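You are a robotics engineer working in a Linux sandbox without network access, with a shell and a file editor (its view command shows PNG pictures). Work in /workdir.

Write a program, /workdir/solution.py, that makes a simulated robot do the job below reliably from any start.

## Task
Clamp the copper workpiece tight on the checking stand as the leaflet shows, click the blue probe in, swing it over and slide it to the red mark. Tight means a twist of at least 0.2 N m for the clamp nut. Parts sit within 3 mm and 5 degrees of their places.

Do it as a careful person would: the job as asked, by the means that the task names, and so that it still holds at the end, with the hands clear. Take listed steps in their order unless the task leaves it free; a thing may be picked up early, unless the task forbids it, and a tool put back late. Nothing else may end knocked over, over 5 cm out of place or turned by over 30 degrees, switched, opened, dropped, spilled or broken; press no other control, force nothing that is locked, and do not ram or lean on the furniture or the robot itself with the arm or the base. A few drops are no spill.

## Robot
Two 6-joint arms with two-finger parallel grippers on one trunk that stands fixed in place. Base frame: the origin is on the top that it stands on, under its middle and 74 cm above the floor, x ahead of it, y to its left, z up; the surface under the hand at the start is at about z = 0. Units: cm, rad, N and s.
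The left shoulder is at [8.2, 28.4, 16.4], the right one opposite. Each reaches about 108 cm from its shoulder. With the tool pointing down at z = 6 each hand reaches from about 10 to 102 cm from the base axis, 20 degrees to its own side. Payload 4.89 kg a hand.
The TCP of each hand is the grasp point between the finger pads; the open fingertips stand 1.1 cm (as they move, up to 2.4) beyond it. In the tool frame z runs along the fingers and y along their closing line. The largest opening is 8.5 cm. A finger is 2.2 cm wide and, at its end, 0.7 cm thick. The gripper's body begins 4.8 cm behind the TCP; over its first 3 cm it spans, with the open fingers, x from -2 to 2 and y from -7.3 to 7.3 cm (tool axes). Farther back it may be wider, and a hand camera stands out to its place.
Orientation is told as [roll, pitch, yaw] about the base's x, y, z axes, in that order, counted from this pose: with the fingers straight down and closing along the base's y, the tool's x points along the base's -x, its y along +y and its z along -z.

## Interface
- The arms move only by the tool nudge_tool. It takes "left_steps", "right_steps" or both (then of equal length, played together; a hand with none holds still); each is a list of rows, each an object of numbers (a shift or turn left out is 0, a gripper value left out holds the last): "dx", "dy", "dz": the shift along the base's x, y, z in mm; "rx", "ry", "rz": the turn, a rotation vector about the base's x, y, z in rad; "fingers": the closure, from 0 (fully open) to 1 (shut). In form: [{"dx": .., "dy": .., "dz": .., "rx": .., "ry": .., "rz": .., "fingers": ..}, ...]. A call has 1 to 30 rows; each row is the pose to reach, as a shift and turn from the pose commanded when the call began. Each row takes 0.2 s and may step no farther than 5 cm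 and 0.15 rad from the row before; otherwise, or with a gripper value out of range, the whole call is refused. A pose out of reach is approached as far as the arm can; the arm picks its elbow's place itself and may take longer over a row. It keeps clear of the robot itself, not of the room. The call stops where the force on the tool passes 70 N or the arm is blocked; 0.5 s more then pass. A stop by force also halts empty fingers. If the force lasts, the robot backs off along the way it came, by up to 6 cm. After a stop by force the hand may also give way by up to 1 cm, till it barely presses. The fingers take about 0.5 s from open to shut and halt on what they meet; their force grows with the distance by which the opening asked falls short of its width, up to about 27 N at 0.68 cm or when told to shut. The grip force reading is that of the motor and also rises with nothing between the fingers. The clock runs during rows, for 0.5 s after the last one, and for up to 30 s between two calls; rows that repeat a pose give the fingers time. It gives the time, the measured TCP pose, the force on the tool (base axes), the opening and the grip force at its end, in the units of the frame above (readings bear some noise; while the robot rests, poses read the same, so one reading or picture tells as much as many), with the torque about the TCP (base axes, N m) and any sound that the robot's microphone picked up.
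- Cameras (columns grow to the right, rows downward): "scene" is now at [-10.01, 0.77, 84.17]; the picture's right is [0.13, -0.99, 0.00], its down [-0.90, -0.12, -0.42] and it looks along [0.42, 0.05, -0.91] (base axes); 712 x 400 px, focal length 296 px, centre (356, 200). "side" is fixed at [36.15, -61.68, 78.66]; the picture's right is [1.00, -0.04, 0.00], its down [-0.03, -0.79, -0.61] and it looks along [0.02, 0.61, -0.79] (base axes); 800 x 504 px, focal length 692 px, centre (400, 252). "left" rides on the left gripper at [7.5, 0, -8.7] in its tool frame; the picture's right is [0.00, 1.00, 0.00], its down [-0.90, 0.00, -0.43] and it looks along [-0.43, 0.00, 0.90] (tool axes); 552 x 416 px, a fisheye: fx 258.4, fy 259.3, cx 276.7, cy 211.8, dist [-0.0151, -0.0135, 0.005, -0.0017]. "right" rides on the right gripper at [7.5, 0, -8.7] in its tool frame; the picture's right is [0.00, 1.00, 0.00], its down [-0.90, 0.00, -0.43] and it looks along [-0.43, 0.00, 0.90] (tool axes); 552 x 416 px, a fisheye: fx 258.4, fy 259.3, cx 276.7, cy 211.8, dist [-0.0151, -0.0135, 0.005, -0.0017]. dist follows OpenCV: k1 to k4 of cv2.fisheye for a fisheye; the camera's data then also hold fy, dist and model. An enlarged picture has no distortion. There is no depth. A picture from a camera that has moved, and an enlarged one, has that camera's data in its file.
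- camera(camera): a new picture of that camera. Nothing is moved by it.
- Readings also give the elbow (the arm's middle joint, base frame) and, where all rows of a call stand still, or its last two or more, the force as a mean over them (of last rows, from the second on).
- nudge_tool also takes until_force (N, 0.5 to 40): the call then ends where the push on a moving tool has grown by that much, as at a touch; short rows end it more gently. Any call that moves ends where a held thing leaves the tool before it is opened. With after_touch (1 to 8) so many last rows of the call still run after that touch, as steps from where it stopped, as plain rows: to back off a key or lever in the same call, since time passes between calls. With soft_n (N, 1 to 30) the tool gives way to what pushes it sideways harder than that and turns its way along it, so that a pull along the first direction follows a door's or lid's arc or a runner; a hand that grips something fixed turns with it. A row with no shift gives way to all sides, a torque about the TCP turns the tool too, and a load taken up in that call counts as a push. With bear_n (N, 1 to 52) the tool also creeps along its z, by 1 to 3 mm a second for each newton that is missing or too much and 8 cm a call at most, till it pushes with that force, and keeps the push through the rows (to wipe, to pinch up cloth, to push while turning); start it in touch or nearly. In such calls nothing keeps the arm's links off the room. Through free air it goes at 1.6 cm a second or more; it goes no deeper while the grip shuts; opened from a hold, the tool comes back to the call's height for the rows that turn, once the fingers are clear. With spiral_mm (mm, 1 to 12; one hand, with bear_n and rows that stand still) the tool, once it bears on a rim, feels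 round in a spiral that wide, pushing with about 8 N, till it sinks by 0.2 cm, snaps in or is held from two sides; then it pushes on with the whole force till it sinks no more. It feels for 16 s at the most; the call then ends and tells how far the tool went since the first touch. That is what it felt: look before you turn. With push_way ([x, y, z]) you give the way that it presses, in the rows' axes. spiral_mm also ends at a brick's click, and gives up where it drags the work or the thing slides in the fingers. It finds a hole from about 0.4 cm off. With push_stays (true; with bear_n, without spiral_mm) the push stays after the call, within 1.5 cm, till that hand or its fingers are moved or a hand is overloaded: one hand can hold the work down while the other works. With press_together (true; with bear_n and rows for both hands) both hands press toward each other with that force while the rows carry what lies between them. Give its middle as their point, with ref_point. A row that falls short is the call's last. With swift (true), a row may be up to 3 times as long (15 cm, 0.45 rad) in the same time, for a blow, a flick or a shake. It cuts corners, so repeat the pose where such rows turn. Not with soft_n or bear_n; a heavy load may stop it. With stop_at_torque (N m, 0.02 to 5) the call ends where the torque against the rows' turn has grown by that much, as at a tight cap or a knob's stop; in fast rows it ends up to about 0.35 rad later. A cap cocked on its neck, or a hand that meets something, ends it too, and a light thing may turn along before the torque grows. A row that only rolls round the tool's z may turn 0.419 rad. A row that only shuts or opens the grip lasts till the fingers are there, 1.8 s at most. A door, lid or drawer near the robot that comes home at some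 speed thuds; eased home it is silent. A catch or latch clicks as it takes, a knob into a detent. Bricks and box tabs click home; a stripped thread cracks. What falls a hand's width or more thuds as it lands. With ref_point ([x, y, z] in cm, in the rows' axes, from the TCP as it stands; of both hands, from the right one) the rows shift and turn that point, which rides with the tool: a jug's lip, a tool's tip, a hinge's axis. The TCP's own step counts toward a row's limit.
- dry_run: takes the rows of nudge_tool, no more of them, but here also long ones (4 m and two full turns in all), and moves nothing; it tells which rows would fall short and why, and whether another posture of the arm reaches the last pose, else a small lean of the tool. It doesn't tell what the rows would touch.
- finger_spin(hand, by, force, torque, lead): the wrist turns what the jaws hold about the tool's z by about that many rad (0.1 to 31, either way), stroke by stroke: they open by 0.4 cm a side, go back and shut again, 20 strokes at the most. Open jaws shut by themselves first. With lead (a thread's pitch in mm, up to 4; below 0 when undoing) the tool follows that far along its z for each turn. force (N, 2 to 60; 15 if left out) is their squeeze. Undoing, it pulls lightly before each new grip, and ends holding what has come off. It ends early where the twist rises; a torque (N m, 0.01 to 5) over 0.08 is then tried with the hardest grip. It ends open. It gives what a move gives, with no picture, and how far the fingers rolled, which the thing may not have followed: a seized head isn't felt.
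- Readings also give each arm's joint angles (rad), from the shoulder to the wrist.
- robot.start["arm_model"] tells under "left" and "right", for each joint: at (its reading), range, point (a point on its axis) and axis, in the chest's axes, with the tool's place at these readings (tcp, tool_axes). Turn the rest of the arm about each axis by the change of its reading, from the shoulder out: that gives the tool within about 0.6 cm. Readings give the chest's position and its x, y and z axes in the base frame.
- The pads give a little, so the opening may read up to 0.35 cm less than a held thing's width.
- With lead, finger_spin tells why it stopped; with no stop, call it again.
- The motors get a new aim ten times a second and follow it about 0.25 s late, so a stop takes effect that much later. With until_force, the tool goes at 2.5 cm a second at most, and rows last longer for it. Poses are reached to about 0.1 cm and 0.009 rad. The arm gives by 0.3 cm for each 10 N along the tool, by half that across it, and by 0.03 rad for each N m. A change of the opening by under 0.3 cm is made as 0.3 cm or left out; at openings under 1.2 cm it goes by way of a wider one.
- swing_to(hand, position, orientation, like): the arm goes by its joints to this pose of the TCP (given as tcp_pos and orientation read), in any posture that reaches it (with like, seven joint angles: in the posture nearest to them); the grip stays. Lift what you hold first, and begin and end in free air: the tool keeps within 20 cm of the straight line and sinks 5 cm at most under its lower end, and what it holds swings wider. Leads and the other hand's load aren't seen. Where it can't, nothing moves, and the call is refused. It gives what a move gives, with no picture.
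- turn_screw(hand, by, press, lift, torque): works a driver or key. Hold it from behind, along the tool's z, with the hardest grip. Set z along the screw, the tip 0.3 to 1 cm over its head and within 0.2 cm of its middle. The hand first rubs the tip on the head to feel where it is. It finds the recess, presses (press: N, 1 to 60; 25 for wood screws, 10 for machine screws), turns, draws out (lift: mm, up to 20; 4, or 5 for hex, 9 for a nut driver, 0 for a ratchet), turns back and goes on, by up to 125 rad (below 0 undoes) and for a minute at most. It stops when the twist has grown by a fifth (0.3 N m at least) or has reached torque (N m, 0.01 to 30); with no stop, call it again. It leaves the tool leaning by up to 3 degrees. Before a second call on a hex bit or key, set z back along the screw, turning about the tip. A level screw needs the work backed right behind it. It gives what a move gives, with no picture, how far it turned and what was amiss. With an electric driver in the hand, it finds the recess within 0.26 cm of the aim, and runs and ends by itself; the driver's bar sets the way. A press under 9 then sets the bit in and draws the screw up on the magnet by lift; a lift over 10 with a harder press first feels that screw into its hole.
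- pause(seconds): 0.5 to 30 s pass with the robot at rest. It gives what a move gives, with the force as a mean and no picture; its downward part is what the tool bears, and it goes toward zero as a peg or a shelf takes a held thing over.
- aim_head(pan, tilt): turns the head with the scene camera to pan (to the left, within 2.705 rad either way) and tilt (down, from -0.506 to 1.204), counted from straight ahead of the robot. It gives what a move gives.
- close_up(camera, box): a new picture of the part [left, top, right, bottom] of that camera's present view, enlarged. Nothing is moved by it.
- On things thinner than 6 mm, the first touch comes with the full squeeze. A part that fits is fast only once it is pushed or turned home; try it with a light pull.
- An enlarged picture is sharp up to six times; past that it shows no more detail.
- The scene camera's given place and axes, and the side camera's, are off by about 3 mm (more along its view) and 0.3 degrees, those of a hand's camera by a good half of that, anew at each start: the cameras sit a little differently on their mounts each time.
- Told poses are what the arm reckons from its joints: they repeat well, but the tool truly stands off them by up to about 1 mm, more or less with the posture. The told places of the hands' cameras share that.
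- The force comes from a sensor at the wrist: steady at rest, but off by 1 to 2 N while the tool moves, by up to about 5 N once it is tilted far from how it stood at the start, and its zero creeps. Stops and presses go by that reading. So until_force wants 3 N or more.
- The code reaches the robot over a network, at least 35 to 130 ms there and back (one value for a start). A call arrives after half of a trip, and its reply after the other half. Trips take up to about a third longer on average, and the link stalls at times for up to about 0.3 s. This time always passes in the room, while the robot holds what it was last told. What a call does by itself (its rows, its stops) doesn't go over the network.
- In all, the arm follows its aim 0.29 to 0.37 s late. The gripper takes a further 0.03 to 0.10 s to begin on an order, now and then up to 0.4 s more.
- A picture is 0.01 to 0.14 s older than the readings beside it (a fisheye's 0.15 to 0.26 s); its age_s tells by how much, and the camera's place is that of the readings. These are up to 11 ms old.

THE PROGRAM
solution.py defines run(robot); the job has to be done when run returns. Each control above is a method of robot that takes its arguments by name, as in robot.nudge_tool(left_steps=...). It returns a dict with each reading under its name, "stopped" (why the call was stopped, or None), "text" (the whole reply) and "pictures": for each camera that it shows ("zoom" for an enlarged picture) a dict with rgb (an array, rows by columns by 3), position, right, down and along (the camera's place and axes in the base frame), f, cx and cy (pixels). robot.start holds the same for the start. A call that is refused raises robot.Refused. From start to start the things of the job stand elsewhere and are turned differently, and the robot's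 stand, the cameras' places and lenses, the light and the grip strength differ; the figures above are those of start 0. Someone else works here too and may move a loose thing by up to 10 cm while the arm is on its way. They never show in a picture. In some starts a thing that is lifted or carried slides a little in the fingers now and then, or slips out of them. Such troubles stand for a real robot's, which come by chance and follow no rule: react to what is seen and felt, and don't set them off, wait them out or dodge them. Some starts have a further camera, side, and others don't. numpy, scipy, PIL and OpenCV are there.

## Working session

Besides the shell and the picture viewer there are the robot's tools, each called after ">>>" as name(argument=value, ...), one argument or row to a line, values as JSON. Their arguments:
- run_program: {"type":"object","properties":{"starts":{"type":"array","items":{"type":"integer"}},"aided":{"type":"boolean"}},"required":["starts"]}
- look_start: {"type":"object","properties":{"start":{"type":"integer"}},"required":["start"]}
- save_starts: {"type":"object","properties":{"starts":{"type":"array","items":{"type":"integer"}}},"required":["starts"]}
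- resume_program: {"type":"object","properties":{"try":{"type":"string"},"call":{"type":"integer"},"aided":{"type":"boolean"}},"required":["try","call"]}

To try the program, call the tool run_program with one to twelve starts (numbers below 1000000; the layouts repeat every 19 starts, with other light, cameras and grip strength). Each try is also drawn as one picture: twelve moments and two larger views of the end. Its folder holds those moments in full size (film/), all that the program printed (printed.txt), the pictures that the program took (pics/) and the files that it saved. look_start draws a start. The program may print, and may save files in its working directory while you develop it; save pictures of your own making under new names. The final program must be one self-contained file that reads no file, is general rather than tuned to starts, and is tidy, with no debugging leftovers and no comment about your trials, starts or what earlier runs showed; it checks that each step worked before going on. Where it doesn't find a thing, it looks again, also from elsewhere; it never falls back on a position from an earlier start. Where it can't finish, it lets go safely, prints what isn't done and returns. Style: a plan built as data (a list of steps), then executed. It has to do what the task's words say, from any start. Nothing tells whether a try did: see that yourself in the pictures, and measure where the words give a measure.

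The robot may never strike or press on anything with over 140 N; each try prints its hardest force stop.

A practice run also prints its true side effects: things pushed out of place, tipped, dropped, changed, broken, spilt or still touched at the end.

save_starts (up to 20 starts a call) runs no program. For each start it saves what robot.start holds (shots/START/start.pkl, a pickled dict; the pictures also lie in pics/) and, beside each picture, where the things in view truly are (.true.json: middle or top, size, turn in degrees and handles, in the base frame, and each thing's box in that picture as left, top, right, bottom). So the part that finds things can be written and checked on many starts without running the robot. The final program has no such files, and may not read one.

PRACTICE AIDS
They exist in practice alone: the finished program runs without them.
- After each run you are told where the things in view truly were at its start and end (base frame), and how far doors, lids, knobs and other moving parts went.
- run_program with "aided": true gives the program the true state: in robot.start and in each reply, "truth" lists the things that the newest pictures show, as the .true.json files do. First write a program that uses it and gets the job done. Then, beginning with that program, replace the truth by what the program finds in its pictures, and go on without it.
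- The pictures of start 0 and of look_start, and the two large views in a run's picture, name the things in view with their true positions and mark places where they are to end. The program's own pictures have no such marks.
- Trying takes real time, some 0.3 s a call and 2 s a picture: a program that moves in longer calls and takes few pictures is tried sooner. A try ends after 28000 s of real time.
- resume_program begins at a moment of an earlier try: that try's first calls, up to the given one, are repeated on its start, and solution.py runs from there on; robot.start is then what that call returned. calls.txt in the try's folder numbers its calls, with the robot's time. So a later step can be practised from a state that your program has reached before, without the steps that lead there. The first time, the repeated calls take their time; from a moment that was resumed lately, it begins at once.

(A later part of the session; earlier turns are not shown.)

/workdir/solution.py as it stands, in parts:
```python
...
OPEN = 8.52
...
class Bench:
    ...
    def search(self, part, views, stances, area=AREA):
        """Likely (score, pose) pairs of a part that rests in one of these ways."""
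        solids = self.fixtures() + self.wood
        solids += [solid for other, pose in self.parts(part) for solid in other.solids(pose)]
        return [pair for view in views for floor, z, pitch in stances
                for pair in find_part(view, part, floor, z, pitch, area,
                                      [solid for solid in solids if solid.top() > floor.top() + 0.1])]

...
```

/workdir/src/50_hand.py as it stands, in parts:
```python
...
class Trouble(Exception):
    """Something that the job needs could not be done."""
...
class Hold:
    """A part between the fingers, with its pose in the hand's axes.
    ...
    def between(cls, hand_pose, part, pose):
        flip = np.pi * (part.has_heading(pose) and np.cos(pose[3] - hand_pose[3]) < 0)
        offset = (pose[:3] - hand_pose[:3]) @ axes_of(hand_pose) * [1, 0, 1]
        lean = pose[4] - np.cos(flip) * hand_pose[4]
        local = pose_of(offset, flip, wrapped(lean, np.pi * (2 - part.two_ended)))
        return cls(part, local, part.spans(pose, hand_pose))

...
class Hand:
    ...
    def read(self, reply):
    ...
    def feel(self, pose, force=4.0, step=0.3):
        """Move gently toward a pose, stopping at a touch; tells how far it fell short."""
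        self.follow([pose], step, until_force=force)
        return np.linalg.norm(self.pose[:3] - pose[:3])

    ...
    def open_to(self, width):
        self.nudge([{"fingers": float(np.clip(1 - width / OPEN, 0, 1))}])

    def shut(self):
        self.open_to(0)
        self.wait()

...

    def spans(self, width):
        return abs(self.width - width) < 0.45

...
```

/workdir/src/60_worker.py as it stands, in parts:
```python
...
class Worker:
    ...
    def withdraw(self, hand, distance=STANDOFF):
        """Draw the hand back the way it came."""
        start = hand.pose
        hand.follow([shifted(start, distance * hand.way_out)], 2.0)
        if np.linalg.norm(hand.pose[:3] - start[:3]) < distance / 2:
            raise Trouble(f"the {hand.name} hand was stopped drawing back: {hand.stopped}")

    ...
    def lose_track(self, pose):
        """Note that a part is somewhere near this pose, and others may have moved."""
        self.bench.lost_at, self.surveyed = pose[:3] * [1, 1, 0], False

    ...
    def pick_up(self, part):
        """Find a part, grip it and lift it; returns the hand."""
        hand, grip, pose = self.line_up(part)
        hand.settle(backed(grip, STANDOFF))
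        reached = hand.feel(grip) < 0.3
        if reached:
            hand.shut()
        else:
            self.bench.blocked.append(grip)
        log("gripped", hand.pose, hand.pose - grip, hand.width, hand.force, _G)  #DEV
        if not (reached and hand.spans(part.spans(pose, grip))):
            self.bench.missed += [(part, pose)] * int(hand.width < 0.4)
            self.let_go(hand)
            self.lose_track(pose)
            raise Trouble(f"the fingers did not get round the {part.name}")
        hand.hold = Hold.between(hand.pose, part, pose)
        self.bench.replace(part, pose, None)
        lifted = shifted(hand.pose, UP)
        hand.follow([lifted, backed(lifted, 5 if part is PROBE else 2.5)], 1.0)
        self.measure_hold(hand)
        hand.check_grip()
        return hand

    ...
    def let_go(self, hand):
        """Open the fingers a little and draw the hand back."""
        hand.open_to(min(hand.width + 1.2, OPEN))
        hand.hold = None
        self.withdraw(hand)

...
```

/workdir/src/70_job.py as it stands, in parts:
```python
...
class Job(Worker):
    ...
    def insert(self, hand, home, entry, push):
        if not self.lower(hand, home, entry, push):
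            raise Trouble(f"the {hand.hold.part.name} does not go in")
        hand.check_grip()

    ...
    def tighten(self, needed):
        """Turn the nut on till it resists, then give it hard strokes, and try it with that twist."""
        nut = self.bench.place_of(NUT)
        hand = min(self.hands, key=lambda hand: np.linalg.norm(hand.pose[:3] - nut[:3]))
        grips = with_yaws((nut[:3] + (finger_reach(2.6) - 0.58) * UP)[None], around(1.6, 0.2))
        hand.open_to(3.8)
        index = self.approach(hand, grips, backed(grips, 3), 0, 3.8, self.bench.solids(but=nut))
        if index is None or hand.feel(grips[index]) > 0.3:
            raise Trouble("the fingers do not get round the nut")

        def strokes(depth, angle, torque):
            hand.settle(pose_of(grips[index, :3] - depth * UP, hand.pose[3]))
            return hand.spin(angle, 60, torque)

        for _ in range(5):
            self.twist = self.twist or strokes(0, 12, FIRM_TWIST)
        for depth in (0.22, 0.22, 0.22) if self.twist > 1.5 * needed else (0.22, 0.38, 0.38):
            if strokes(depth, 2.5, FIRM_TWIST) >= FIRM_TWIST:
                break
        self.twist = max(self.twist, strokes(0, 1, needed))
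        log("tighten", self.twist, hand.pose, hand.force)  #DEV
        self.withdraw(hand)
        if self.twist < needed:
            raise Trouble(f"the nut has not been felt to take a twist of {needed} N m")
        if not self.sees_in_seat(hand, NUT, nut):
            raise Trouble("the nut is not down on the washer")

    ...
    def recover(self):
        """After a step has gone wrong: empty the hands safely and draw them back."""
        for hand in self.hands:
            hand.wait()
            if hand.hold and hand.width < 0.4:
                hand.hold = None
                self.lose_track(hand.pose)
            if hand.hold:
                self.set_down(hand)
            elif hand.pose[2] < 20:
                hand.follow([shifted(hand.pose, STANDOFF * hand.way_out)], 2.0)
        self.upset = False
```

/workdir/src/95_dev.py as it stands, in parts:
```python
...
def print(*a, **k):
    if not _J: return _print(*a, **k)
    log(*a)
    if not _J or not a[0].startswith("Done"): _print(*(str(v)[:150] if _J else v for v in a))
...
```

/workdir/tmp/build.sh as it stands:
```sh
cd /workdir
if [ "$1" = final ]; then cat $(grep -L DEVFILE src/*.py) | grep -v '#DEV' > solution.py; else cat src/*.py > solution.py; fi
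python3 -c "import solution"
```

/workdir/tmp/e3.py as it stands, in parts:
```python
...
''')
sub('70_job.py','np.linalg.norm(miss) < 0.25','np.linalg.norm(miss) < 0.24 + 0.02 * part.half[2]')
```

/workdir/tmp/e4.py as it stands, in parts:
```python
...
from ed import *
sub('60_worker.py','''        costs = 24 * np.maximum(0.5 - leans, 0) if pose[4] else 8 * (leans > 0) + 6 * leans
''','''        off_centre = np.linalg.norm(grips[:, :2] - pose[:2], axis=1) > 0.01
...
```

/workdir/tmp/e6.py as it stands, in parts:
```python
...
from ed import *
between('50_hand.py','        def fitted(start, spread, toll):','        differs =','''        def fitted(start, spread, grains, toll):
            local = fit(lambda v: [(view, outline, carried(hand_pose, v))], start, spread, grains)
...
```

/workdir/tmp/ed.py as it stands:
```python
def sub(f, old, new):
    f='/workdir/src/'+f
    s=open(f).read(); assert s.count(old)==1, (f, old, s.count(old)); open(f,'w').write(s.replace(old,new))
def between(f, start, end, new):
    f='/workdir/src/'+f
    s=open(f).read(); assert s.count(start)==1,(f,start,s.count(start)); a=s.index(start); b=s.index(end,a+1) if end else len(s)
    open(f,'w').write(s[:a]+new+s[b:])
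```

View /workdir/tmp/m.png

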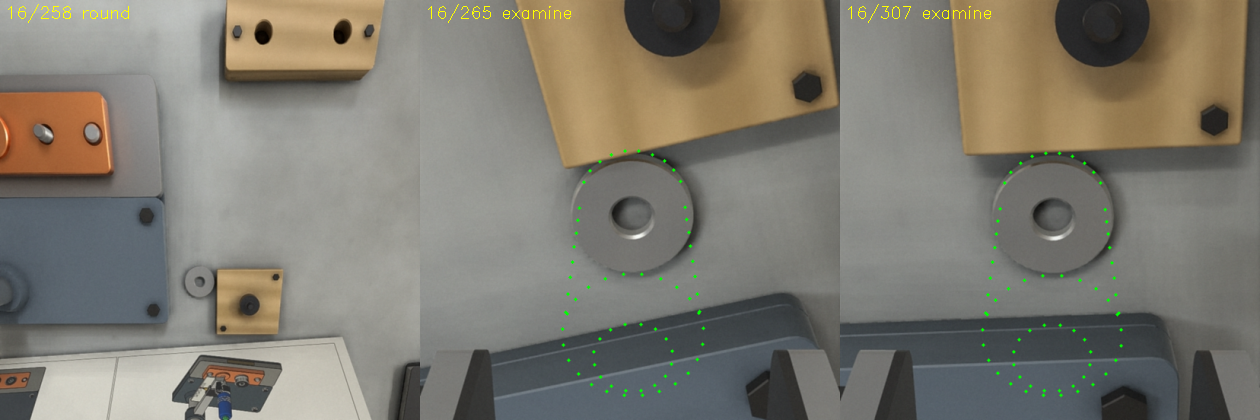

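```bash
cd /workdir; python3 - <<'E'
import sys; sys.path.insert(0,'/workdir/tmp')
from ed import *
sub('60_worker.py','''        """Open the fingers a little and draw the hand back."""
        hand.open_to(min(hand.width + 1.2, OPEN))
''','''        """Open the fingers a little, unless they are shut on nothing, and draw the hand back."""
        if not hand.is_empty():
            hand.open_to(min(hand.width + 1.2, OPEN))
''')
between('60_worker.py','''        reached = hand.feel(grip) < 0.3
''','''        hand.hold = Hold.between''','''        if hand.feel(grip) > min(0.3, part.half[2]):
            self.bench.blocked.append(grip)
            self.lose_track(pose)
            self.withdraw(hand)
            raise Trouble(f"the fingers met something on their way to the {part.name}")
        hand.shut()
        log("gripped", hand.pose, hand.pose - grip, hand.width, hand.force, _G)  #DEV
        if not hand.spans(part.spans(pose, grip)):
            self.bench.missed += [(part, pose)] * int(hand.is_empty())
            self.lose_track(pose)
            self.let_go(hand)
            raise Trouble(f"the fingers did not get round the {part.name}")
''')
sub('50_hand.py','''    def spans(self, width):
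''','''    def is_empty(self):
        return self.width < 0.4

    def spans(self, width):
''')
sub('70_job.py','''hand.hold and hand.width < 0.4:''','''hand.hold and hand.is_empty():''')
between('70_job.py','''        for depth in (0.22, 0.22, 0.22)''','''            if strokes(depth''','''        deepest = 0.22 if self.twist > 1.5 * needed else 0.38
        for depth in (0.22, deepest, deepest):
''')
sub('70_job.py','''        """Turn the nut on till it resists, then give it hard strokes, and try it with that twist."""
''','''        """Turn the nut on till it resists, then give it hard strokes, and try it with that twist.

        Fingers that slip at little more than that twist take a deeper hold.
        """
''')
E
sh tmp/build.sh final; awk 'length>110' solution.py; sed -n '/def pick_up/,/def measure_hold/p;/def tighten/,/def watch_swing/p' solution.py; python3 - <<'E'
import glob,re
S=[]
for f in glob.glob('/workdir/runs/0[5-7]*/log.txt'):
    L=open(f).read().split('\n'); part=None
    for l in L:
        m=re.search(r'examine (\w+)',l)
        if m: part=m[1]
        m=re.search(r'gripped \[.*?\] \[(.*?)\] ([\d.]+)',l)
        if m and part=='washer':
            d=[float(x) for x in m[1].split()]; S.append((round((d[0]**2+d[1]**2+d[2]**2)**.5,2),float(m[2]),f.split('/')[3]))
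S.sort(reverse=True); print(len(S),S[:10])
E
```

```text
    def pick_up(self, part):
        """Find a part, grip it and lift it; returns the hand."""
        hand, grip, pose = self.line_up(part)
        hand.settle(backed(grip, STANDOFF))
        if hand.feel(grip) > min(0.3, part.half[2]):
            self.bench.blocked.append(grip)
            self.lose_track(pose)
            self.withdraw(hand)
            raise Trouble(f"the fingers met something on their way to the {part.name}")
        hand.shut()
        if not hand.spans(part.spans(pose, grip)):
            self.bench.missed += [(part, pose)] * int(hand.is_empty())
            self.lose_track(pose)
            self.let_go(hand)
            raise Trouble(f"the fingers did not get round the {part.name}")
        hand.hold = Hold.between(hand.pose, part, pose)
        self.bench.replace(part, pose, None)
        lifted = shifted(hand.pose, UP)
        hand.follow([lifted, backed(lifted, 5 if part is PROBE else 2.5)], 1.0)
        self.measure_hold(hand)
        hand.check_grip()
        return hand

    def measure_hold(self, hand):
    def tighten(self, needed):
        """Turn the nut on till it resists, then give it hard strokes, and try it with that twist.

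        Fingers that slip at little more than that twist take a deeper hold.
        """
        nut = self.bench.place_of(NUT)
        hand = min(self.hands, key=lambda hand: np.linalg.norm(hand.pose[:3] - nut[:3]))
        grips = with_yaws((nut[:3] + (finger_reach(2.6) - 0.58) * UP)[None], around(1.6, 0.2))
        hand.open_to(3.8)
        index = self.approach(hand, grips, backed(grips, 3), 0, 3.8, self.bench.solids(but=nut))
        if index is None or hand.feel(grips[index]) > 0.3:
            raise Trouble("the fingers do not get round the nut")

        def strokes(depth, angle, torque):
            hand.settle(pose_of(grips[index, :3] - depth * UP, hand.pose[3]))
            return hand.spin(angle, 60, torque)

        for _ in range(5):
            self.twist = self.twist or strokes(0, 12, FIRM_TWIST)
        deepest = 0.22 if self.twist > 1.5 * needed else 0.38
        for depth in (0.22, deepest, deepest):
            if strokes(depth, 2.5, FIRM_TWIST) >= FIRM_TWIST:
                break
        self.twist = max(self.twist, strokes(0, 1, needed))
        self.withdraw(hand)
        if self.twist < needed:
            raise Trouble(f"the nut has not been felt to take a twist of {needed} N m")
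        if not self.sees_in_seat(hand, NUT, nut):
            raise Trouble("the nut is not down on the washer")

    def watch_swing_arm(self, hand):
53 [(0.28, 0.0, '073_start316'), (0.23, 1.12, '063_start68'), (0.12, 2.6, '059_start399'), (0.1, 2.6, '073_start410'), (0.1, 2.6, '063_start67'), (0.1, 2.6, '052_start316'), (0.09, 2.61, '070_start626'), (0.09, 2.61, '063_start69'), (0.09, 2.59, '061_start501'), (0.08, 2.61, '052_start314')]
```

```bash
cd /workdir; cp solution.py tmp/final_C.py; md5sum solution.py; grep -nE '\b(log|note|truth|dev_start)\(|DEV|open\(' solution.py
```

```text
b69e0e4564068b8beac4797899453ecd  solution.py
```

>>> run_program(
  starts=[632,633,634,635,636,637,638,639,640,641,642,643],
)

```text
start 632: the program ran to its end; ended at 778 s after 378 calls; force stops 0; side effects: none; picture: runs/074_start632/film.png
truly, at the start (base frame, cm): locating pin middle [36.0, 34.3, 1.5], turned 78.0 degrees; locating pin middle [27.8, 26.8, 1.5], turned -104.0 degrees; copper test workpiece middle [17.7, 6.1, 0.8], turned -111.0 degrees; clamp washer middle [39.5, 15.5, 2.1], turned -90.0 degrees; clamp nut middle [47.2, 17.9, 0.8], turned 7.0 degrees; gauging probe middle [22.0, -18.0, 6.6], turned -90.0 degrees; probe leaflet middle [52.8, -12.8, 13.3], turned -96.0 degrees; swing arm middle [37.3, -10.3, 8.0], turned to 80.0 degrees (shut 0.0, open 80.0); probe slide middle [35.9, -11.8, 7.9], slid to 0.0 (shut 0.0, open 4.2); notebook middle [55.0, 40.0, 0.7], turned -84.0 degrees
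truly, at the end (base frame, cm): locating pin middle [28.0, -5.3, 2.1], turned 78.0 degrees; locating pin middle [28.0, 4.3, 2.1], turned -172.0 degrees; copper test workpiece middle [28.0, -0.5, 2.8], turned -90.0 degrees; clamp washer middle [28.0, 1.1, 3.4], turned -150.0 degrees; clamp nut middle [28.0, 1.1, 4.3], turned -149.0 degrees; gauging probe middle [28.0, -2.7, 9.8], turned -170.0 degrees; probe leaflet middle [52.8, -12.8, 13.3], turned -96.0 degrees; swing arm middle [32.6, -5.1, 8.0], turned to 0.2 degrees (shut 0.0, open 80.0)
truly, parts that move: swing arm turns from 0 (shut) to 80 (open) degrees: 80 at the start, -0 to 80 on the way, 0.2 at the end; probe slide slides from 0 (shut) to 42 (open) mm: 0 at the start, 0 to 28.3 on the way, 28.3 at the end
Done: find the checking stand.
Done: put in the first pin.
Done: put in the second pin.
Done: lay the workpiece on the pins.
Done: put the washer on the stud.
Done: screw the nut on.
Done: tighten the nut.
Done: put the probe in its socket.
Done: see that the probe has clicked in.
Done: swing the probe over.
Done: slide the probe to the red mark.
Done: see that the probe is still in.
Done: clear the hands.
The job is done.

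start 633: the program ran to its end; ended at 906 s after 422 calls; force stops 0; side effects: none; picture: runs/074_start633/film.png
truly, at the start (base frame, cm): locating pin middle [41.4, 12.3, 1.5], turned -6.0 degrees; locating pin middle [22.0, -12.5, 0.5], turned -117.0 degrees; copper test workpiece middle [26.2, 23.1, 0.8], turned -79.0 degrees; clamp washer middle [39.5, 5.5, 2.1], turned -90.0 degrees; clamp nut middle [32.3, 3.1, 0.8], turned 31.0 degrees; gauging probe middle [22.0, -28.0, 6.6], turned -90.0 degrees; notebook middle [55.0, 30.0, 0.7], turned -84.0 degrees; probe leaflet middle [55.5, -13.2, 13.3], turned -90.0 degrees; swing arm middle [37.3, -20.3, 8.0], turned to 80.0 degrees (shut 0.0, open 80.0); probe slide middle [35.9, -21.8, 7.9], slid to 0.0 (shut 0.0, open 4.2)
truly, at the end (base frame, cm): locating pin middle [28.0, -5.7, 2.1], turned -79.0 degrees; locating pin middle [28.0, -15.3, 2.1], turned 101.0 degrees; copper test workpiece middle [28.0, -10.4, 2.8], turned -90.0 degrees; clamp washer middle [28.0, -8.9, 3.4], turned -137.0 degrees; clamp nut middle [28.0, -8.9, 4.3], turned -136.0 degrees; gauging probe middle [28.0, -12.7, 9.8], turned -170.0 degrees; probe leaflet middle [55.5, -13.2, 13.3], turned -90.0 degrees; swing arm middle [32.6, -15.1, 8.0], turned to 0.1 degrees (shut 0.0, open 80.0); probe slide middle [28.0, -14.1, 7.9], slid to 2.76 (shut 0.0, open 4.2); notebook middle [55.0, 30.0, 0.7], turned -84.0 degrees
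truly, parts that move: swing arm turns from 0 (shut) to 80 (open) degrees: 80 at the start, -0 to 80 on the way, 0.1 at the end; probe slide slides from 0 (shut) to 42 (open) mm: 0 at the start, 0 to 27.6 on the way, 27.6 at the end
Done: find the checking stand.
Setback while trying to put in the first pin: the fingers did not get round the pin.
Done: put in the first pin.
Done: put in the second pin.
Done: lay the workpiece on the pins.
Done: put the washer on the stud.
Done: screw the nut on.
Done: tighten the nut.
Done: put the probe in its socket.
Done: see that the probe has clicked in.
Done: swing the probe over.
Done: slide the probe to the red mark.
Done: see that the probe is still in.
Done: clear the hands.
The job is done.

start 634: the program ran to its end; ended at 944 s after 404 calls; force stops 0; side effects: none; picture: runs/074_start634/film.png
truly, at the start (base frame, cm): locating pin middle [25.8, 21.8, 1.5], turned -112.0 degrees; locating pin middle [44.2, 16.4, 1.5], turned 36.0 degrees; copper test workpiece middle [19.9, -13.2, 0.8], turned -49.0 degrees; clamp washer middle [44.5, 10.5, 2.1], turned -90.0 degrees; clamp nut middle [10.0, -1.2, 0.8], turned 76.0 degrees; gauging probe middle [27.0, -23.0, 6.6], turned -90.0 degrees; notebook middle [60.0, 35.0, 0.7], turned -84.0 degrees; swing arm middle [42.3, -15.3, 8.0], turned to 80.0 degrees (shut 0.0, open 80.0); probe slide middle [40.9, -16.8, 7.9], slid to 0.0 (shut 0.0, open 4.2); probe leaflet middle [58.2, 1.3, 13.3], turned -91.0 degrees
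truly, at the end (base frame, cm): locating pin middle [33.0, -10.3, 2.1], turned -113.0 degrees; locating pin middle [33.0, -0.7, 2.1], turned -34.0 degrees; copper test workpiece middle [32.9, -5.5, 2.8], turned -90.0 degrees; clamp washer middle [33.0, -3.9, 3.4], turned -95.0 degrees; clamp nut middle [33.0, -3.9, 4.3], turned 15.0 degrees; gauging probe middle [33.0, -7.7, 9.8], turned -170.0 degrees; swing arm middle [37.6, -10.1, 8.0], turned to 0.1 degrees (shut 0.0, open 80.0); probe slide middle [33.0, -9.1, 7.9], slid to 2.78 (shut 0.0, open 4.2); probe leaflet middle [58.2, 1.3, 13.3], turned -91.0 degrees
truly, parts that move: swing arm turns from 0 (shut) to 80 (open) degrees: 80 at the start, -0 to 80 on the way, 0.1 at the end; probe slide slides from 0 (shut) to 42 (open) mm: 0 at the start, 0 to 27.8 on the way, 27.8 at the end
Done: find the checking stand.
Done: put in the first pin.
Done: put in the second pin.
Done: lay the workpiece on the pins.
Done: put the washer on the stud.
Done: screw the nut on.
Done: tighten the nut.
Done: put the probe in its socket.
Done: see that the probe has clicked in.
Done: swing the probe over.
Done: slide the probe to the red mark.
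Done: see that the probe is still in.
Done: clear the hands.
The job is done.

start 635: the program ran to its end; ended at 2109 s after 1455 calls; force stops 0; side effects: none; picture: runs/074_start635/film.png
truly, at the start (base frame, cm): locating pin middle [56.7, 18.7, 1.5], turned -136.0 degrees; locating pin middle [37.2, -22.4, 1.5], turned -1.0 degrees; copper test workpiece middle [15.7, 2.0, 0.8], turned -165.0 degrees; clamp washer middle [44.5, 5.5, 2.1], turned -90.0 degrees; clamp nut middle [26.2, -4.7, 0.8], turned 55.0 degrees; gauging probe middle [27.0, -28.0, 6.6], turned -90.0 degrees; swing arm middle [42.3, -20.3, 8.0], turned to 80.0 degrees (shut 0.0, open 80.0); probe slide middle [40.9, -21.8, 7.9], slid to 0.0 (shut 0.0, open 4.2); probe leaflet middle [60.7, -8.4, 13.3], turned -93.0 degrees; notebook middle [60.0, 30.0, 0.7], turned -84.0 degrees; scrap tray middle [36.0, -50.8, 1.5], turned -90.0 degrees
truly, at the end (base frame, cm): locating pin middle [33.0, -5.7, 2.1], turned 178.0 degrees; locating pin middle [33.0, -15.3, 2.1], turned -1.0 degrees; copper test workpiece middle [45.1, 10.2, 1.0], turned 179.0 degrees; clamp washer middle [44.5, 5.5, 2.1], turned -90.0 degrees; clamp nut middle [26.2, -4.7, 0.8], turned 55.0 degrees; gauging probe middle [27.0, -28.0, 6.6], turned -90.0 degrees; swing arm middle [42.3, -20.3, 8.0], turned to 80.0 degrees (shut 0.0, open 80.0); probe slide middle [40.9, -21.8, 7.9], slid to 0.0 (shut 0.0, open 4.2); probe leaflet middle [60.7, -8.4, 13.3], turned -93.0 degrees
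truly, parts that move: swing arm turns from 0 (shut) to 80 (open) degrees: 80 at the start, 80 to 80 on the way, 80 at the end; probe slide slides from 0 (shut) to 42 (open) mm: 0 at the start, 0 to 0 on the way, 0 at the end
Done: find the checking stand.
Done: put in the first pin.
Done: put in the second pin.
Setback while trying to lay the workpiece on the pins: the left hand was stopped on its way: stopped in row 11 (left hand): the held thing left the tool; the commanded pose is now the measured one.
Setback while trying to lay the workpiece on the pins: the right hand was stopped on its way: stopped in row 18 (right hand): the held thing left the tool; the commanded pose is now the measured one.
Setback while trying to lay the workpiece on the pins: the workpiece is nowhere to be seen.
Setback while trying to lay the workpiece on the pins: the workpiece is nowhere to be seen.
Setback while trying to lay the workpiece on the pins: the workpiece is nowhere to be seen.
Setback while trying to lay the workpiece on the pins: the workpiece is nowhere to be seen.
Setback while trying to lay the workpiece on the pins: the workpiece is nowhere to be seen.
Setback while trying to lay the workpiece on the pins: the workpiece is nowhere to be seen.
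Done: clear the hands.
Not done: lay the workpiece on the pins; put the washer on the stud; screw the nut on; tighten the nut; put the probe in its socket; see that the probe has clicked in; swing the probe over; slide the probe to the red mark; see that the probe is still in.

start 636: the program ran to its end; ended at 786 s after 361 calls; force stops 0; side effects: none; picture: runs/074_start636/film.png
truly, at the start (base frame, cm): locating pin middle [29.5, -20.8, 1.5], turned -46.0 degrees; locating pin middle [23.1, -6.2, 1.5], turned 158.0 degrees; copper test workpiece middle [26.1, 17.3, 0.8], turned -26.0 degrees; clamp washer middle [44.5, 5.5, 2.1], turned -90.0 degrees; clamp nut middle [34.4, 1.0, 0.8], turned 109.0 degrees; gauging probe middle [27.0, -28.0, 6.6], turned -90.0 degrees; swing arm middle [42.3, -20.3, 8.0], turned to 80.0 degrees (shut 0.0, open 80.0); probe slide middle [40.9, -21.8, 7.9], slid to 0.0 (shut 0.0, open 4.2); probe leaflet middle [59.6, -2.6, 13.3], turned -97.0 degrees; notebook middle [60.0, 30.0, 0.7], turned -84.0 degrees; scrap tray middle [36.0, -50.8, 1.5], turned -90.0 degrees
truly, at the end (base frame, cm): locating pin middle [33.0, -5.7, 2.1], turned 115.0 degrees; locating pin middle [33.0, -15.3, 2.1], turned 173.0 degrees; copper test workpiece middle [32.9, -10.5, 2.8], turned -90.0 degrees; clamp washer middle [33.0, -8.9, 3.4], turned -138.0 degrees; clamp nut middle [33.0, -8.9, 4.3], turned -40.0 degrees; gauging probe middle [33.0, -12.7, 9.8], turned -170.0 degrees; swing arm middle [37.6, -15.1, 8.0], turned to 0.1 degrees (shut 0.0, open 80.0); probe slide middle [33.0, -14.1, 7.9], slid to 2.76 (shut 0.0, open 4.2); probe leaflet middle [59.6, -2.6, 13.3], turned -97.0 degrees
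truly, parts that move: swing arm turns from 0 (shut) to 80 (open) degrees: 80 at the start, -0 to 80 on the way, 0.1 at the end; probe slide slides from 0 (shut) to 42 (open) mm: 0 at the start, 0 to 27.6 on the way, 27.6 at the end
Done: find the checking stand.
Done: put in the first pin.
Done: put in the second pin.
Done: lay the workpiece on the pins.
Done: put the washer on the stud.
Done: screw the nut on.
Done: tighten the nut.
Done: put the probe in its socket.
Done: see that the probe has clicked in.
Done: swing the probe over.
Done: slide the probe to the red mark.
Done: see that the probe is still in.
Done: clear the hands.
The job is done.

start 637: the program ran to its end; ended at 794 s after 357 calls; force stops 0; side effects: none; picture: runs/074_start637/film.png
truly, at the start (base frame, cm): locating pin middle [16.8, -8.7, 1.5], turned 10.0 degrees; locating pin middle [22.1, 11.3, 1.5], turned 126.0 degrees; copper test workpiece middle [24.7, -10.0, 0.8], turned 78.0 degrees; clamp washer middle [44.5, 10.5, 2.1], turned -90.0 degrees; clamp nut middle [44.3, 5.4, 0.8], turned -70.0 degrees; gauging probe middle [27.0, -23.0, 6.6], turned -90.0 degrees; probe leaflet middle [59.2, -17.6, 13.3], turned -91.0 degrees; notebook middle [60.0, 35.0, 0.7], turned -84.0 degrees; probe slide middle [40.9, -16.8, 7.9], slid to 0.0 (shut 0.0, open 4.2); swing arm middle [42.3, -15.3, 8.0], turned to 80.0 degrees (shut 0.0, open 80.0); scrap tray middle [36.0, -45.8, 1.5], turned -90.0 degrees; clogged element middle [41.0, -57.0, 2.8], turned -90.0 degrees; new element middle [31.0, -57.0, 2.8], turned -90.0 degrees; filter leaflet middle [61.9, -72.0, 13.3], turned -90.0 degrees
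truly, at the end (base frame, cm): locating pin middle [33.0, -0.7, 2.1], turned 85.0 degrees; locating pin middle [33.0, -10.3, 2.1], turned 125.0 degrees; copper test workpiece middle [33.0, -5.6, 2.8], turned -90.0 degrees; clamp washer middle [33.0, -3.9, 3.4], turned -172.0 degrees; clamp nut middle [33.0, -3.9, 4.3], turned 113.0 degrees; gauging probe middle [33.0, -7.7, 9.8], turned -170.0 degrees; probe leaflet middle [59.2, -17.6, 13.3], turned -91.0 degrees; swing arm middle [37.6, -10.1, 8.0], turned to 0.1 degrees (shut 0.0, open 80.0); probe slide middle [33.0, -9.1, 7.9], slid to 2.82 (shut 0.0, open 4.2)
truly, parts that move: probe slide slides from 0 (shut) to 42 (open) mm: 0 at the start, 0 to 28.2 on the way, 28.2 at the end; swing arm turns from 0 (shut) to 80 (open) degrees: 80 at the start, -0 to 80 on the way, 0.1 at the end
Done: find the checking stand.
Done: put in the first pin.
Done: put in the second pin.
Done: lay the workpiece on the pins.
Done: put the washer on the stud.
Done: screw the nut on.
Done: tighten the nut.
Done: put the probe in its socket.
Done: see that the probe has clicked in.
Done: swing the probe over.
Done: slide the probe to the red mark.
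Done: see that the probe is still in.
Done: clear the hands.
The job is done.

start 638: the program ran to its end; ended at 1058 s after 443 calls; force stops 0; side effects: none; picture: runs/074_start638/film.png
truly, at the start (base frame, cm): locating pin middle [25.0, 12.6, 1.5], turned -58.0 degrees; locating pin middle [34.3, 6.6, 1.5], turned -180.0 degrees; copper test workpiece middle [21.4, 24.6, 0.8], turned -65.0 degrees; clamp washer middle [44.5, 10.5, 2.1], turned -90.0 degrees; clamp nut middle [30.5, 7.4, 0.8], turned -81.0 degrees; gauging probe middle [27.0, -23.0, 6.6], turned -90.0 degrees; swing arm middle [42.3, -15.3, 8.0], turned to 80.0 degrees (shut 0.0, open 80.0); probe leaflet middle [61.0, -12.6, 13.3], turned -86.0 degrees; probe slide middle [40.9, -16.8, 7.9], slid to 0.0 (shut 0.0, open 4.2); notebook middle [60.0, 35.0, 0.7], turned -84.0 degrees
truly, at the end (base frame, cm): locating pin middle [33.0, -10.3, 2.1], turned -58.0 degrees; locating pin middle [33.0, -0.7, 2.1], turned 119.0 degrees; copper test workpiece middle [33.0, -5.5, 2.8], turned -90.0 degrees; clamp washer middle [32.9, -3.9, 3.4], turned -150.0 degrees; clamp nut middle [33.0, -3.9, 4.3], turned 116.0 degrees; gauging probe middle [33.0, -7.7, 9.8], turned -170.0 degrees; probe leaflet middle [61.0, -12.6, 13.3], turned -86.0 degrees; swing arm middle [37.6, -10.1, 8.0], turned to 0.1 degrees (shut 0.0, open 80.0); probe slide middle [33.0, -9.1, 7.9], slid to 2.84 (shut 0.0, open 4.2)
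truly, parts that move: swing arm turns from 0 (shut) to 80 (open) degrees: 80 at the start, -0 to 80 on the way, 0.1 at the end; probe slide slides from 0 (shut) to 42 (open) mm: 0 at the start, 0 to 28.4 on the way, 28.4 at the end
Done: find the checking stand.
Done: put in the first pin.
Done: put in the second pin.
Setback while trying to lay the workpiece on the pins: the fingers met something on their way to the workpiece.
Done: lay the workpiece on the pins.
Done: put the washer on the stud.
Done: screw the nut on.
Done: tighten the nut.
Done: put the probe in its socket.
Done: see that the probe has clicked in.
Done: swing the probe over.
Done: slide the probe to the red mark.
Done: see that the probe is still in.
Done: clear the hands.
The job is done.

start 639: the program ran to its end; ended at 802 s after 364 calls; force stops 0; side effects: none; picture: runs/074_start639/film.png
truly, at the start (base frame, cm): locating pin middle [30.4, 18.8, 1.5], turned -64.0 degrees; locating pin middle [36.9, 9.6, 1.5], turned 30.0 degrees; copper test workpiece middle [25.5, -3.1, 0.8], turned -86.0 degrees; clamp washer middle [44.5, 10.5, 2.1], turned -90.0 degrees; clamp nut middle [17.8, 17.4, 0.8], turned -172.0 degrees; gauging probe middle [27.0, -23.0, 6.6], turned -90.0 degrees; probe leaflet middle [58.6, -1.0, 13.3], turned -86.0 degrees; swing arm middle [42.3, -15.3, 8.0], turned to 80.0 degrees (shut 0.0, open 80.0); notebook middle [60.0, 35.0, 0.7], turned -84.0 degrees; probe slide middle [40.9, -16.8, 7.9], slid to 0.0 (shut 0.0, open 4.2)
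truly, at the end (base frame, cm): locating pin middle [33.0, -0.7, 2.1], turned -179.0 degrees; locating pin middle [33.0, -10.3, 2.1], turned 31.0 degrees; copper test workpiece middle [32.9, -5.5, 2.8], turned -90.0 degrees; clamp washer middle [32.9, -3.9, 3.4], turned -171.0 degrees; clamp nut middle [33.0, -3.9, 4.3], turned 22.0 degrees; gauging probe middle [32.9, -7.7, 9.8], turned -170.0 degrees; swing arm middle [37.6, -10.1, 8.0], turned to 0.1 degrees (shut 0.0, open 80.0); probe slide middle [32.9, -9.1, 7.9], slid to 2.9 (shut 0.0, open 4.2); probe leaflet middle [58.6, -1.0, 13.3], turned -86.0 degrees
truly, parts that move: swing arm turns from 0 (shut) to 80 (open) degrees: 80 at the start, -0 to 80 on the way, 0.1 at the end; probe slide slides from 0 (shut) to 42 (open) mm: 0 at the start, 0 to 29 on the way, 29 at the end
Done: find the checking stand.
Done: put in the first pin.
Done: put in the second pin.
Done: lay the workpiece on the pins.
Done: put the washer on the stud.
Done: screw the nut on.
Done: tighten the nut.
Done: put the probe in its socket.
Done: see that the probe has clicked in.
Done: swing the probe over.
Done: slide the probe to the red mark.
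Done: see that the probe is still in.
Done: clear the hands.
The job is done.

start 640: the program ran to its end; ended at 812 s after 391 calls; force stops 0; side effects: none; picture: runs/074_start640/film.png
truly, at the start (base frame, cm): locating pin middle [23.3, -18.2, 1.5], turned 140.0 degrees; locating pin middle [37.7, -3.1, 1.5], turned 153.0 degrees; copper test workpiece middle [33.5, 23.0, 0.8], turned -12.0 degrees; clamp washer middle [34.5, 15.5, 2.1], turned -90.0 degrees; clamp nut middle [24.4, 32.9, 0.8], turned 78.0 degrees; gauging probe middle [17.0, -18.0, 6.6], turned -90.0 degrees; probe leaflet middle [52.5, -0.2, 13.3], turned -91.0 degrees; notebook middle [50.0, 40.0, 0.7], turned -84.0 degrees; swing arm middle [32.3, -10.3, 8.0], turned to 80.0 degrees (shut 0.0, open 80.0); probe slide middle [30.9, -11.8, 7.9], slid to 0.0 (shut 0.0, open 4.2)
truly, at the end (base frame, cm): locating pin middle [23.0, -5.3, 2.1], turned 141.0 degrees; locating pin middle [23.0, 4.3, 2.1], turned 38.0 degrees; copper test workpiece middle [23.0, -0.5, 2.8], turned -90.0 degrees; clamp washer middle [23.0, 1.2, 3.4], turned -148.0 degrees; clamp nut middle [23.0, 1.1, 4.3], turned -97.0 degrees; gauging probe middle [23.0, -2.7, 9.8], turned -170.0 degrees; probe leaflet middle [52.5, -0.2, 13.3], turned -91.0 degrees
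truly, parts that move: swing arm turns from 0 (shut) to 80 (open) degrees: 80 at the start, -0 to 80 on the way, 0.1 at the end; probe slide slides from 0 (shut) to 42 (open) mm: 0 at the start, 0 to 27.8 on the way, 27.8 at the end
Done: find the checking stand.
Done: put in the first pin.
Done: put in the second pin.
Done: lay the workpiece on the pins.
Done: put the washer on the stud.
Done: screw the nut on.
Done: tighten the nut.
Done: put the probe in its socket.
Done: see that the probe has clicked in.
Done: swing the probe over.
Done: slide the probe to the red mark.
Done: see that the probe is still in.
Done: clear the hands.
The job is done.

start 641: the program ran to its end; ended at 907 s after 445 calls; force stops 0; side effects: none; picture: runs/074_start641/film.png
truly, at the start (base frame, cm): locating pin middle [24.7, 9.5, 1.5], turned -21.0 degrees; locating pin middle [38.6, 10.6, 1.5], turned -158.0 degrees; copper test workpiece middle [17.8, -9.5, 0.8], turned -158.0 degrees; clamp washer middle [44.5, 10.5, 2.1], turned -90.0 degrees; clamp nut middle [28.0, 0.4, 0.8], turned -37.0 degrees; gauging probe middle [27.0, -23.0, 6.6], turned -90.0 degrees; swing arm middle [42.3, -15.3, 8.0], turned to 80.0 degrees (shut 0.0, open 80.0); probe slide middle [40.9, -16.8, 7.9], slid to 0.0 (shut 0.0, open 4.2); probe leaflet middle [60.6, 3.2, 13.3], turned -93.0 degrees; notebook middle [60.0, 35.0, 0.7], turned -84.0 degrees; scrap tray middle [36.0, -45.8, 1.5], turned -90.0 degrees
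truly, at the end (base frame, cm): locating pin middle [33.0, -10.3, 2.1], turned -21.0 degrees; locating pin middle [33.0, -0.7, 2.1], turned 134.0 degrees; copper test workpiece middle [33.0, -5.4, 2.8], turned -90.0 degrees; clamp washer middle [33.0, -3.9, 3.4], turned -173.0 degrees; clamp nut middle [33.0, -3.9, 4.3], turned 146.0 degrees; gauging probe middle [33.0, -7.7, 9.8], turned -170.0 degrees; swing arm middle [37.6, -10.1, 8.0], turned to 0.1 degrees (shut 0.0, open 80.0); probe slide middle [33.0, -9.1, 7.9], slid to 2.76 (shut 0.0, open 4.2); probe leaflet middle [60.6, 3.2, 13.3], turned -93.0 degrees
truly, parts that move: swing arm turns from 0 (shut) to 80 (open) degrees: 80 at the start, -0 to 80 on the way, 0.1 at the end; probe slide slides from 0 (shut) to 42 (open) mm: 0 at the start, 0 to 27.6 on the way, 27.6 at the end
Done: find the checking stand.
Done: put in the first pin.
Done: put in the second pin.
Setback while trying to lay the workpiece on the pins: the workpiece has slipped in the fingers.
Done: lay the workpiece on the pins.
Done: put the washer on the stud.
Setback while trying to screw the nut on: the nut has slipped in the fingers.
Done: screw the nut on.
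Done: tighten the nut.
Done: put the probe in its socket.
Done: see that the probe has clicked in.
Done: swing the probe over.
Done: slide the probe to the red mark.
Done: see that the probe is still in.
Done: clear the hands.
The job is done.

start 642: the program ran to its end; ended at 803 s after 384 calls; force stops 0; side effects: none; picture: runs/074_start642/film.png
truly, at the start (base frame, cm): locating pin middle [47.0, 18.1, 1.5], turned 130.0 degrees; locating pin middle [24.4, 17.7, 1.5], turned -65.0 degrees; copper test workpiece middle [16.1, 2.7, 0.8], turned 145.0 degrees; clamp washer middle [39.5, 5.5, 2.1], turned -90.0 degrees; clamp nut middle [38.1, 0.5, 0.8], turned 117.0 degrees; gauging probe middle [22.0, -28.0, 6.6], turned -90.0 degrees; probe leaflet middle [56.9, -11.0, 13.3], turned -90.0 degrees; swing arm middle [37.3, -20.3, 8.0], turned to 80.0 degrees (shut 0.0, open 80.0); probe slide middle [35.9, -21.8, 7.9], slid to 0.0 (shut 0.0, open 4.2); notebook middle [55.0, 30.0, 0.7], turned -84.0 degrees
truly, at the end (base frame, cm): locating pin middle [28.0, -15.3, 2.1], turned 129.0 degrees; locating pin middle [28.0, -5.7, 2.1], turned -131.0 degrees; copper test workpiece middle [28.0, -10.5, 2.8], turned -90.0 degrees; clamp washer middle [28.0, -8.9, 3.4], turned -144.0 degrees; clamp nut middle [28.0, -8.9, 4.3], turned -52.0 degrees; gauging probe middle [28.0, -12.7, 9.8], turned -157.0 degrees; probe leaflet middle [56.9, -11.0, 13.3], turned -90.0 degrees; swing arm middle [32.6, -15.1, 8.0], turned to 0.1 degrees (shut 0.0, open 80.0); probe slide middle [28.0, -14.1, 7.9], slid to 2.84 (shut 0.0, open 4.2); notebook middle [55.0, 30.0, 0.7], turned -84.0 degrees
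truly, parts that move: swing arm turns from 0 (shut) to 80 (open) degrees: 80 at the start, -0 to 80 on the way, 0.1 at the end; probe slide slides from 0 (shut) to 42 (open) mm: 0 at the start, 0 to 28.4 on the way, 28.4 at the end
Done: find the checking stand.
Done: put in the first pin.
Done: put in the second pin.
Done: lay the workpiece on the pins.
Done: put the washer on the stud.
Done: screw the nut on.
Done: tighten the nut.
Setback while trying to put the probe in its socket: the probe has slipped in the fingers.
Done: put the probe in its socket.
Done: see that the probe has clicked in.
Done: swing the probe over.
Done: slide the probe to the red mark.
Done: see that the probe is still in.
Done: clear the hands.
The job is done.

start 643: the program ran to its end; ended at 771 s after 364 calls; force stops 0; side effects: none; picture: runs/074_start643/film.png
truly, at the start (base frame, cm): locating pin middle [21.8, 13.9, 1.5], turned -20.0 degrees; locating pin middle [49.5, -6.5, 1.5], turned 167.0 degrees; copper test workpiece middle [12.1, 13.4, 0.8], turned -29.0 degrees; clamp washer middle [44.5, 10.5, 2.1], turned -90.0 degrees; clamp nut middle [44.5, 19.1, 0.8], turned 22.0 degrees; gauging probe middle [27.0, -23.0, 6.6], turned -90.0 degrees; swing arm middle [42.3, -15.3, 8.0], turned to 80.0 degrees (shut 0.0, open 80.0); probe slide middle [40.9, -16.8, 7.9], slid to 0.0 (shut 0.0, open 4.2); probe leaflet middle [61.9, -8.9, 13.3], turned -91.0 degrees; notebook middle [60.0, 35.0, 0.7], turned -84.0 degrees
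truly, at the end (base frame, cm): locating pin middle [33.0, -0.7, 2.1], turned -88.0 degrees; locating pin middle [33.0, -10.3, 2.1], turned 167.0 degrees; copper test workpiece middle [33.0, -5.4, 2.8], turned -90.0 degrees; clamp washer middle [33.0, -3.9, 3.4], turned -149.0 degrees; clamp nut middle [33.0, -3.9, 4.3], turned 169.0 degrees; gauging probe middle [33.0, -7.7, 9.8], turned -170.0 degrees; swing arm middle [37.6, -10.1, 8.0], turned to 0.1 degrees (shut 0.0, open 80.0); probe leaflet middle [61.9, -8.9, 13.3], turned -91.0 degrees; probe slide middle [33.0, -9.1, 7.9], slid to 2.78 (shut 0.0, open 4.2)
truly, parts that move: swing arm turns from 0 (shut) to 80 (open) degrees: 80 at the start, -0 to 80 on the way, 0.1 at the end; probe slide slides from 0 (shut) to 42 (open) mm: 0 at the start, 0 to 27.8 on the way, 27.8 at the end
Done: find the checking stand.
Done: put in the first pin.
Done: put in the second pin.
Done: lay the workpiece on the pins.
Done: put the washer on the stud.
Done: screw the nut on.
Done: tighten the nut.
Done: put the probe in its socket.
Done: see that the probe has clicked in.
Done: swing the probe over.
Done: slide the probe to the red mark.
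Done: see that the probe is still in.
Done: clear the hands.
The job is done.
```

```bash
cd /workdir; md5sum solution.py tmp/final_C.py; ls src; wc -l src/* solution.py; ls runs/074_start635 runs/074_start635/pics | head -120; cat runs/074_start635/printed.txt
```

```text
b69e0e4564068b8beac4797899453ecd  solution.py
b69e0e4564068b8beac4797899453ecd  tmp/final_C.py
10_geometry.py
20_vision.py
25_room.py
30_things.py
40_search.py
45_bench.py
50_hand.py
60_worker.py
70_job.py
90_plan.py
95_dev.py
    95 src/10_geometry.py
   227 src/20_vision.py
    74 src/25_room.py
   181 src/30_things.py
   153 src/40_search.py
   162 src/45_bench.py
   267 src/50_hand.py
   384 src/60_worker.py
   352 src/70_job.py
    45 src/90_plan.py
    45 src/95_dev.py
  1908 solution.py
  3893 total
runs/074_start635:
calls.txt
film
film.png
pics
printed.txt
solution.py

runs/074_start635/pics:
000_left.json
000_left.png
000_right.json
000_right.png
000_scene.json
000_scene.png
000_side.json
000_side.png
008_scene.json
008_scene.png
009_zoom.json
009_zoom.png
017_zoom.json
017_zoom.png
022_zoom.json
022_zoom.png
027_zoom.json
027_zoom.png
032_zoom.json
032_zoom.png
042_zoom.json
042_zoom.png
047_zoom.json
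047_zoom.png
052_zoom.json
052_zoom.png
057_zoom.json
057_zoom.png
067_scene.json
067_scene.png
068_zoom.json
068_zoom.png
069_zoom.json
069_zoom.png
070_zoom.json
070_zoom.png
071_zoom.json
071_zoom.png
072_zoom.json
072_zoom.png
073_zoom.json
073_zoom.png
074_zoom.json
074_zoom.png
084_zoom.json
084_zoom.png
098_zoom.json
098_zoom.png
1007_zoom.json
1007_zoom.png
1015_zoom.json
1015_zoom.png
1023_zoom.json
1023_zoom.png
1030_zoom.json
1030_zoom.png
1038_zoom.json
1038_zoom.png
1046_zoom.json
1046_zoom.png
104_zoom.json
104_zoom.png
1055_zoom.json
1055_zoom.png
1064_zoom.json
1064_zoom.png
1072_zoom.json
1072_zoom.png
1080_zoom.json
1080_zoom.png
1089_zoom.json
1089_zoom.png
1095_zoom.json
1095_zoom.png
1101_zoom.json
1101_zoom.png
1107_zoom.json
1107_zoom.png
1113_zoom.json
1113_zoom.png
1122_scene.json
1122_scene.png
1123_zoom.json
1123_zoom.png
1124_zoom.json
1124_zoom.png
1125_zoom.json
1125_zoom.png
1126_zoom.json
1126_zoom.png
1127_zoom.json
1127_zoom.png
1128_zoom.json
1128_zoom.png
1129_zoom.json
1129_zoom.png
1145_zoom.json
1145_zoom.png
1151_zoom.json
1151_zoom.png
1157_zoom.json
1157_zoom.png
1165_zoom.json
1165_zoom.png
1179_zoom.json
1179_zoom.png
1185_zoom.json
1185_zoom.png
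1192_zoom.json
1192_zoom.png
119_zoom.json
Done: find the checking stand.
Done: put in the first pin.
Done: put in the second pin.
Setback while trying to lay the workpiece on the pins: the left hand was stopped on its way: stopped in row 11 (left hand): the held thing left the tool; the commanded pose is now the measured one.
Setback while trying to lay the workpiece on the pins: the right hand was stopped on its way: stopped in row 18 (right hand): the held thing left the tool; the commanded pose is now the measured one.
Setback while trying to lay the workpiece on the pins: the workpiece is nowhere to be seen.
Setback while trying to lay the workpiece on the pins: the workpiece is nowhere to be seen.
Setback while trying to lay the workpiece on the pins: the workpiece is nowhere to be seen.
Setback while trying to lay the workpiece on the pins: the workpiece is nowhere to be seen.
Setback while trying to lay the workpiece on the pins: the workpiece is nowhere to be seen.
Setback while trying to lay the workpiece on the pins: the workpiece is nowhere to be seen.
Done: clear the hands.
Not done: lay the workpiece on the pins; put the washer on the stud; screw the nut on; tighten the nut; put the probe in its socket; see that the probe has clicked in; swing the probe over; slide the probe to the red mark; see that the probe is still in.
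```

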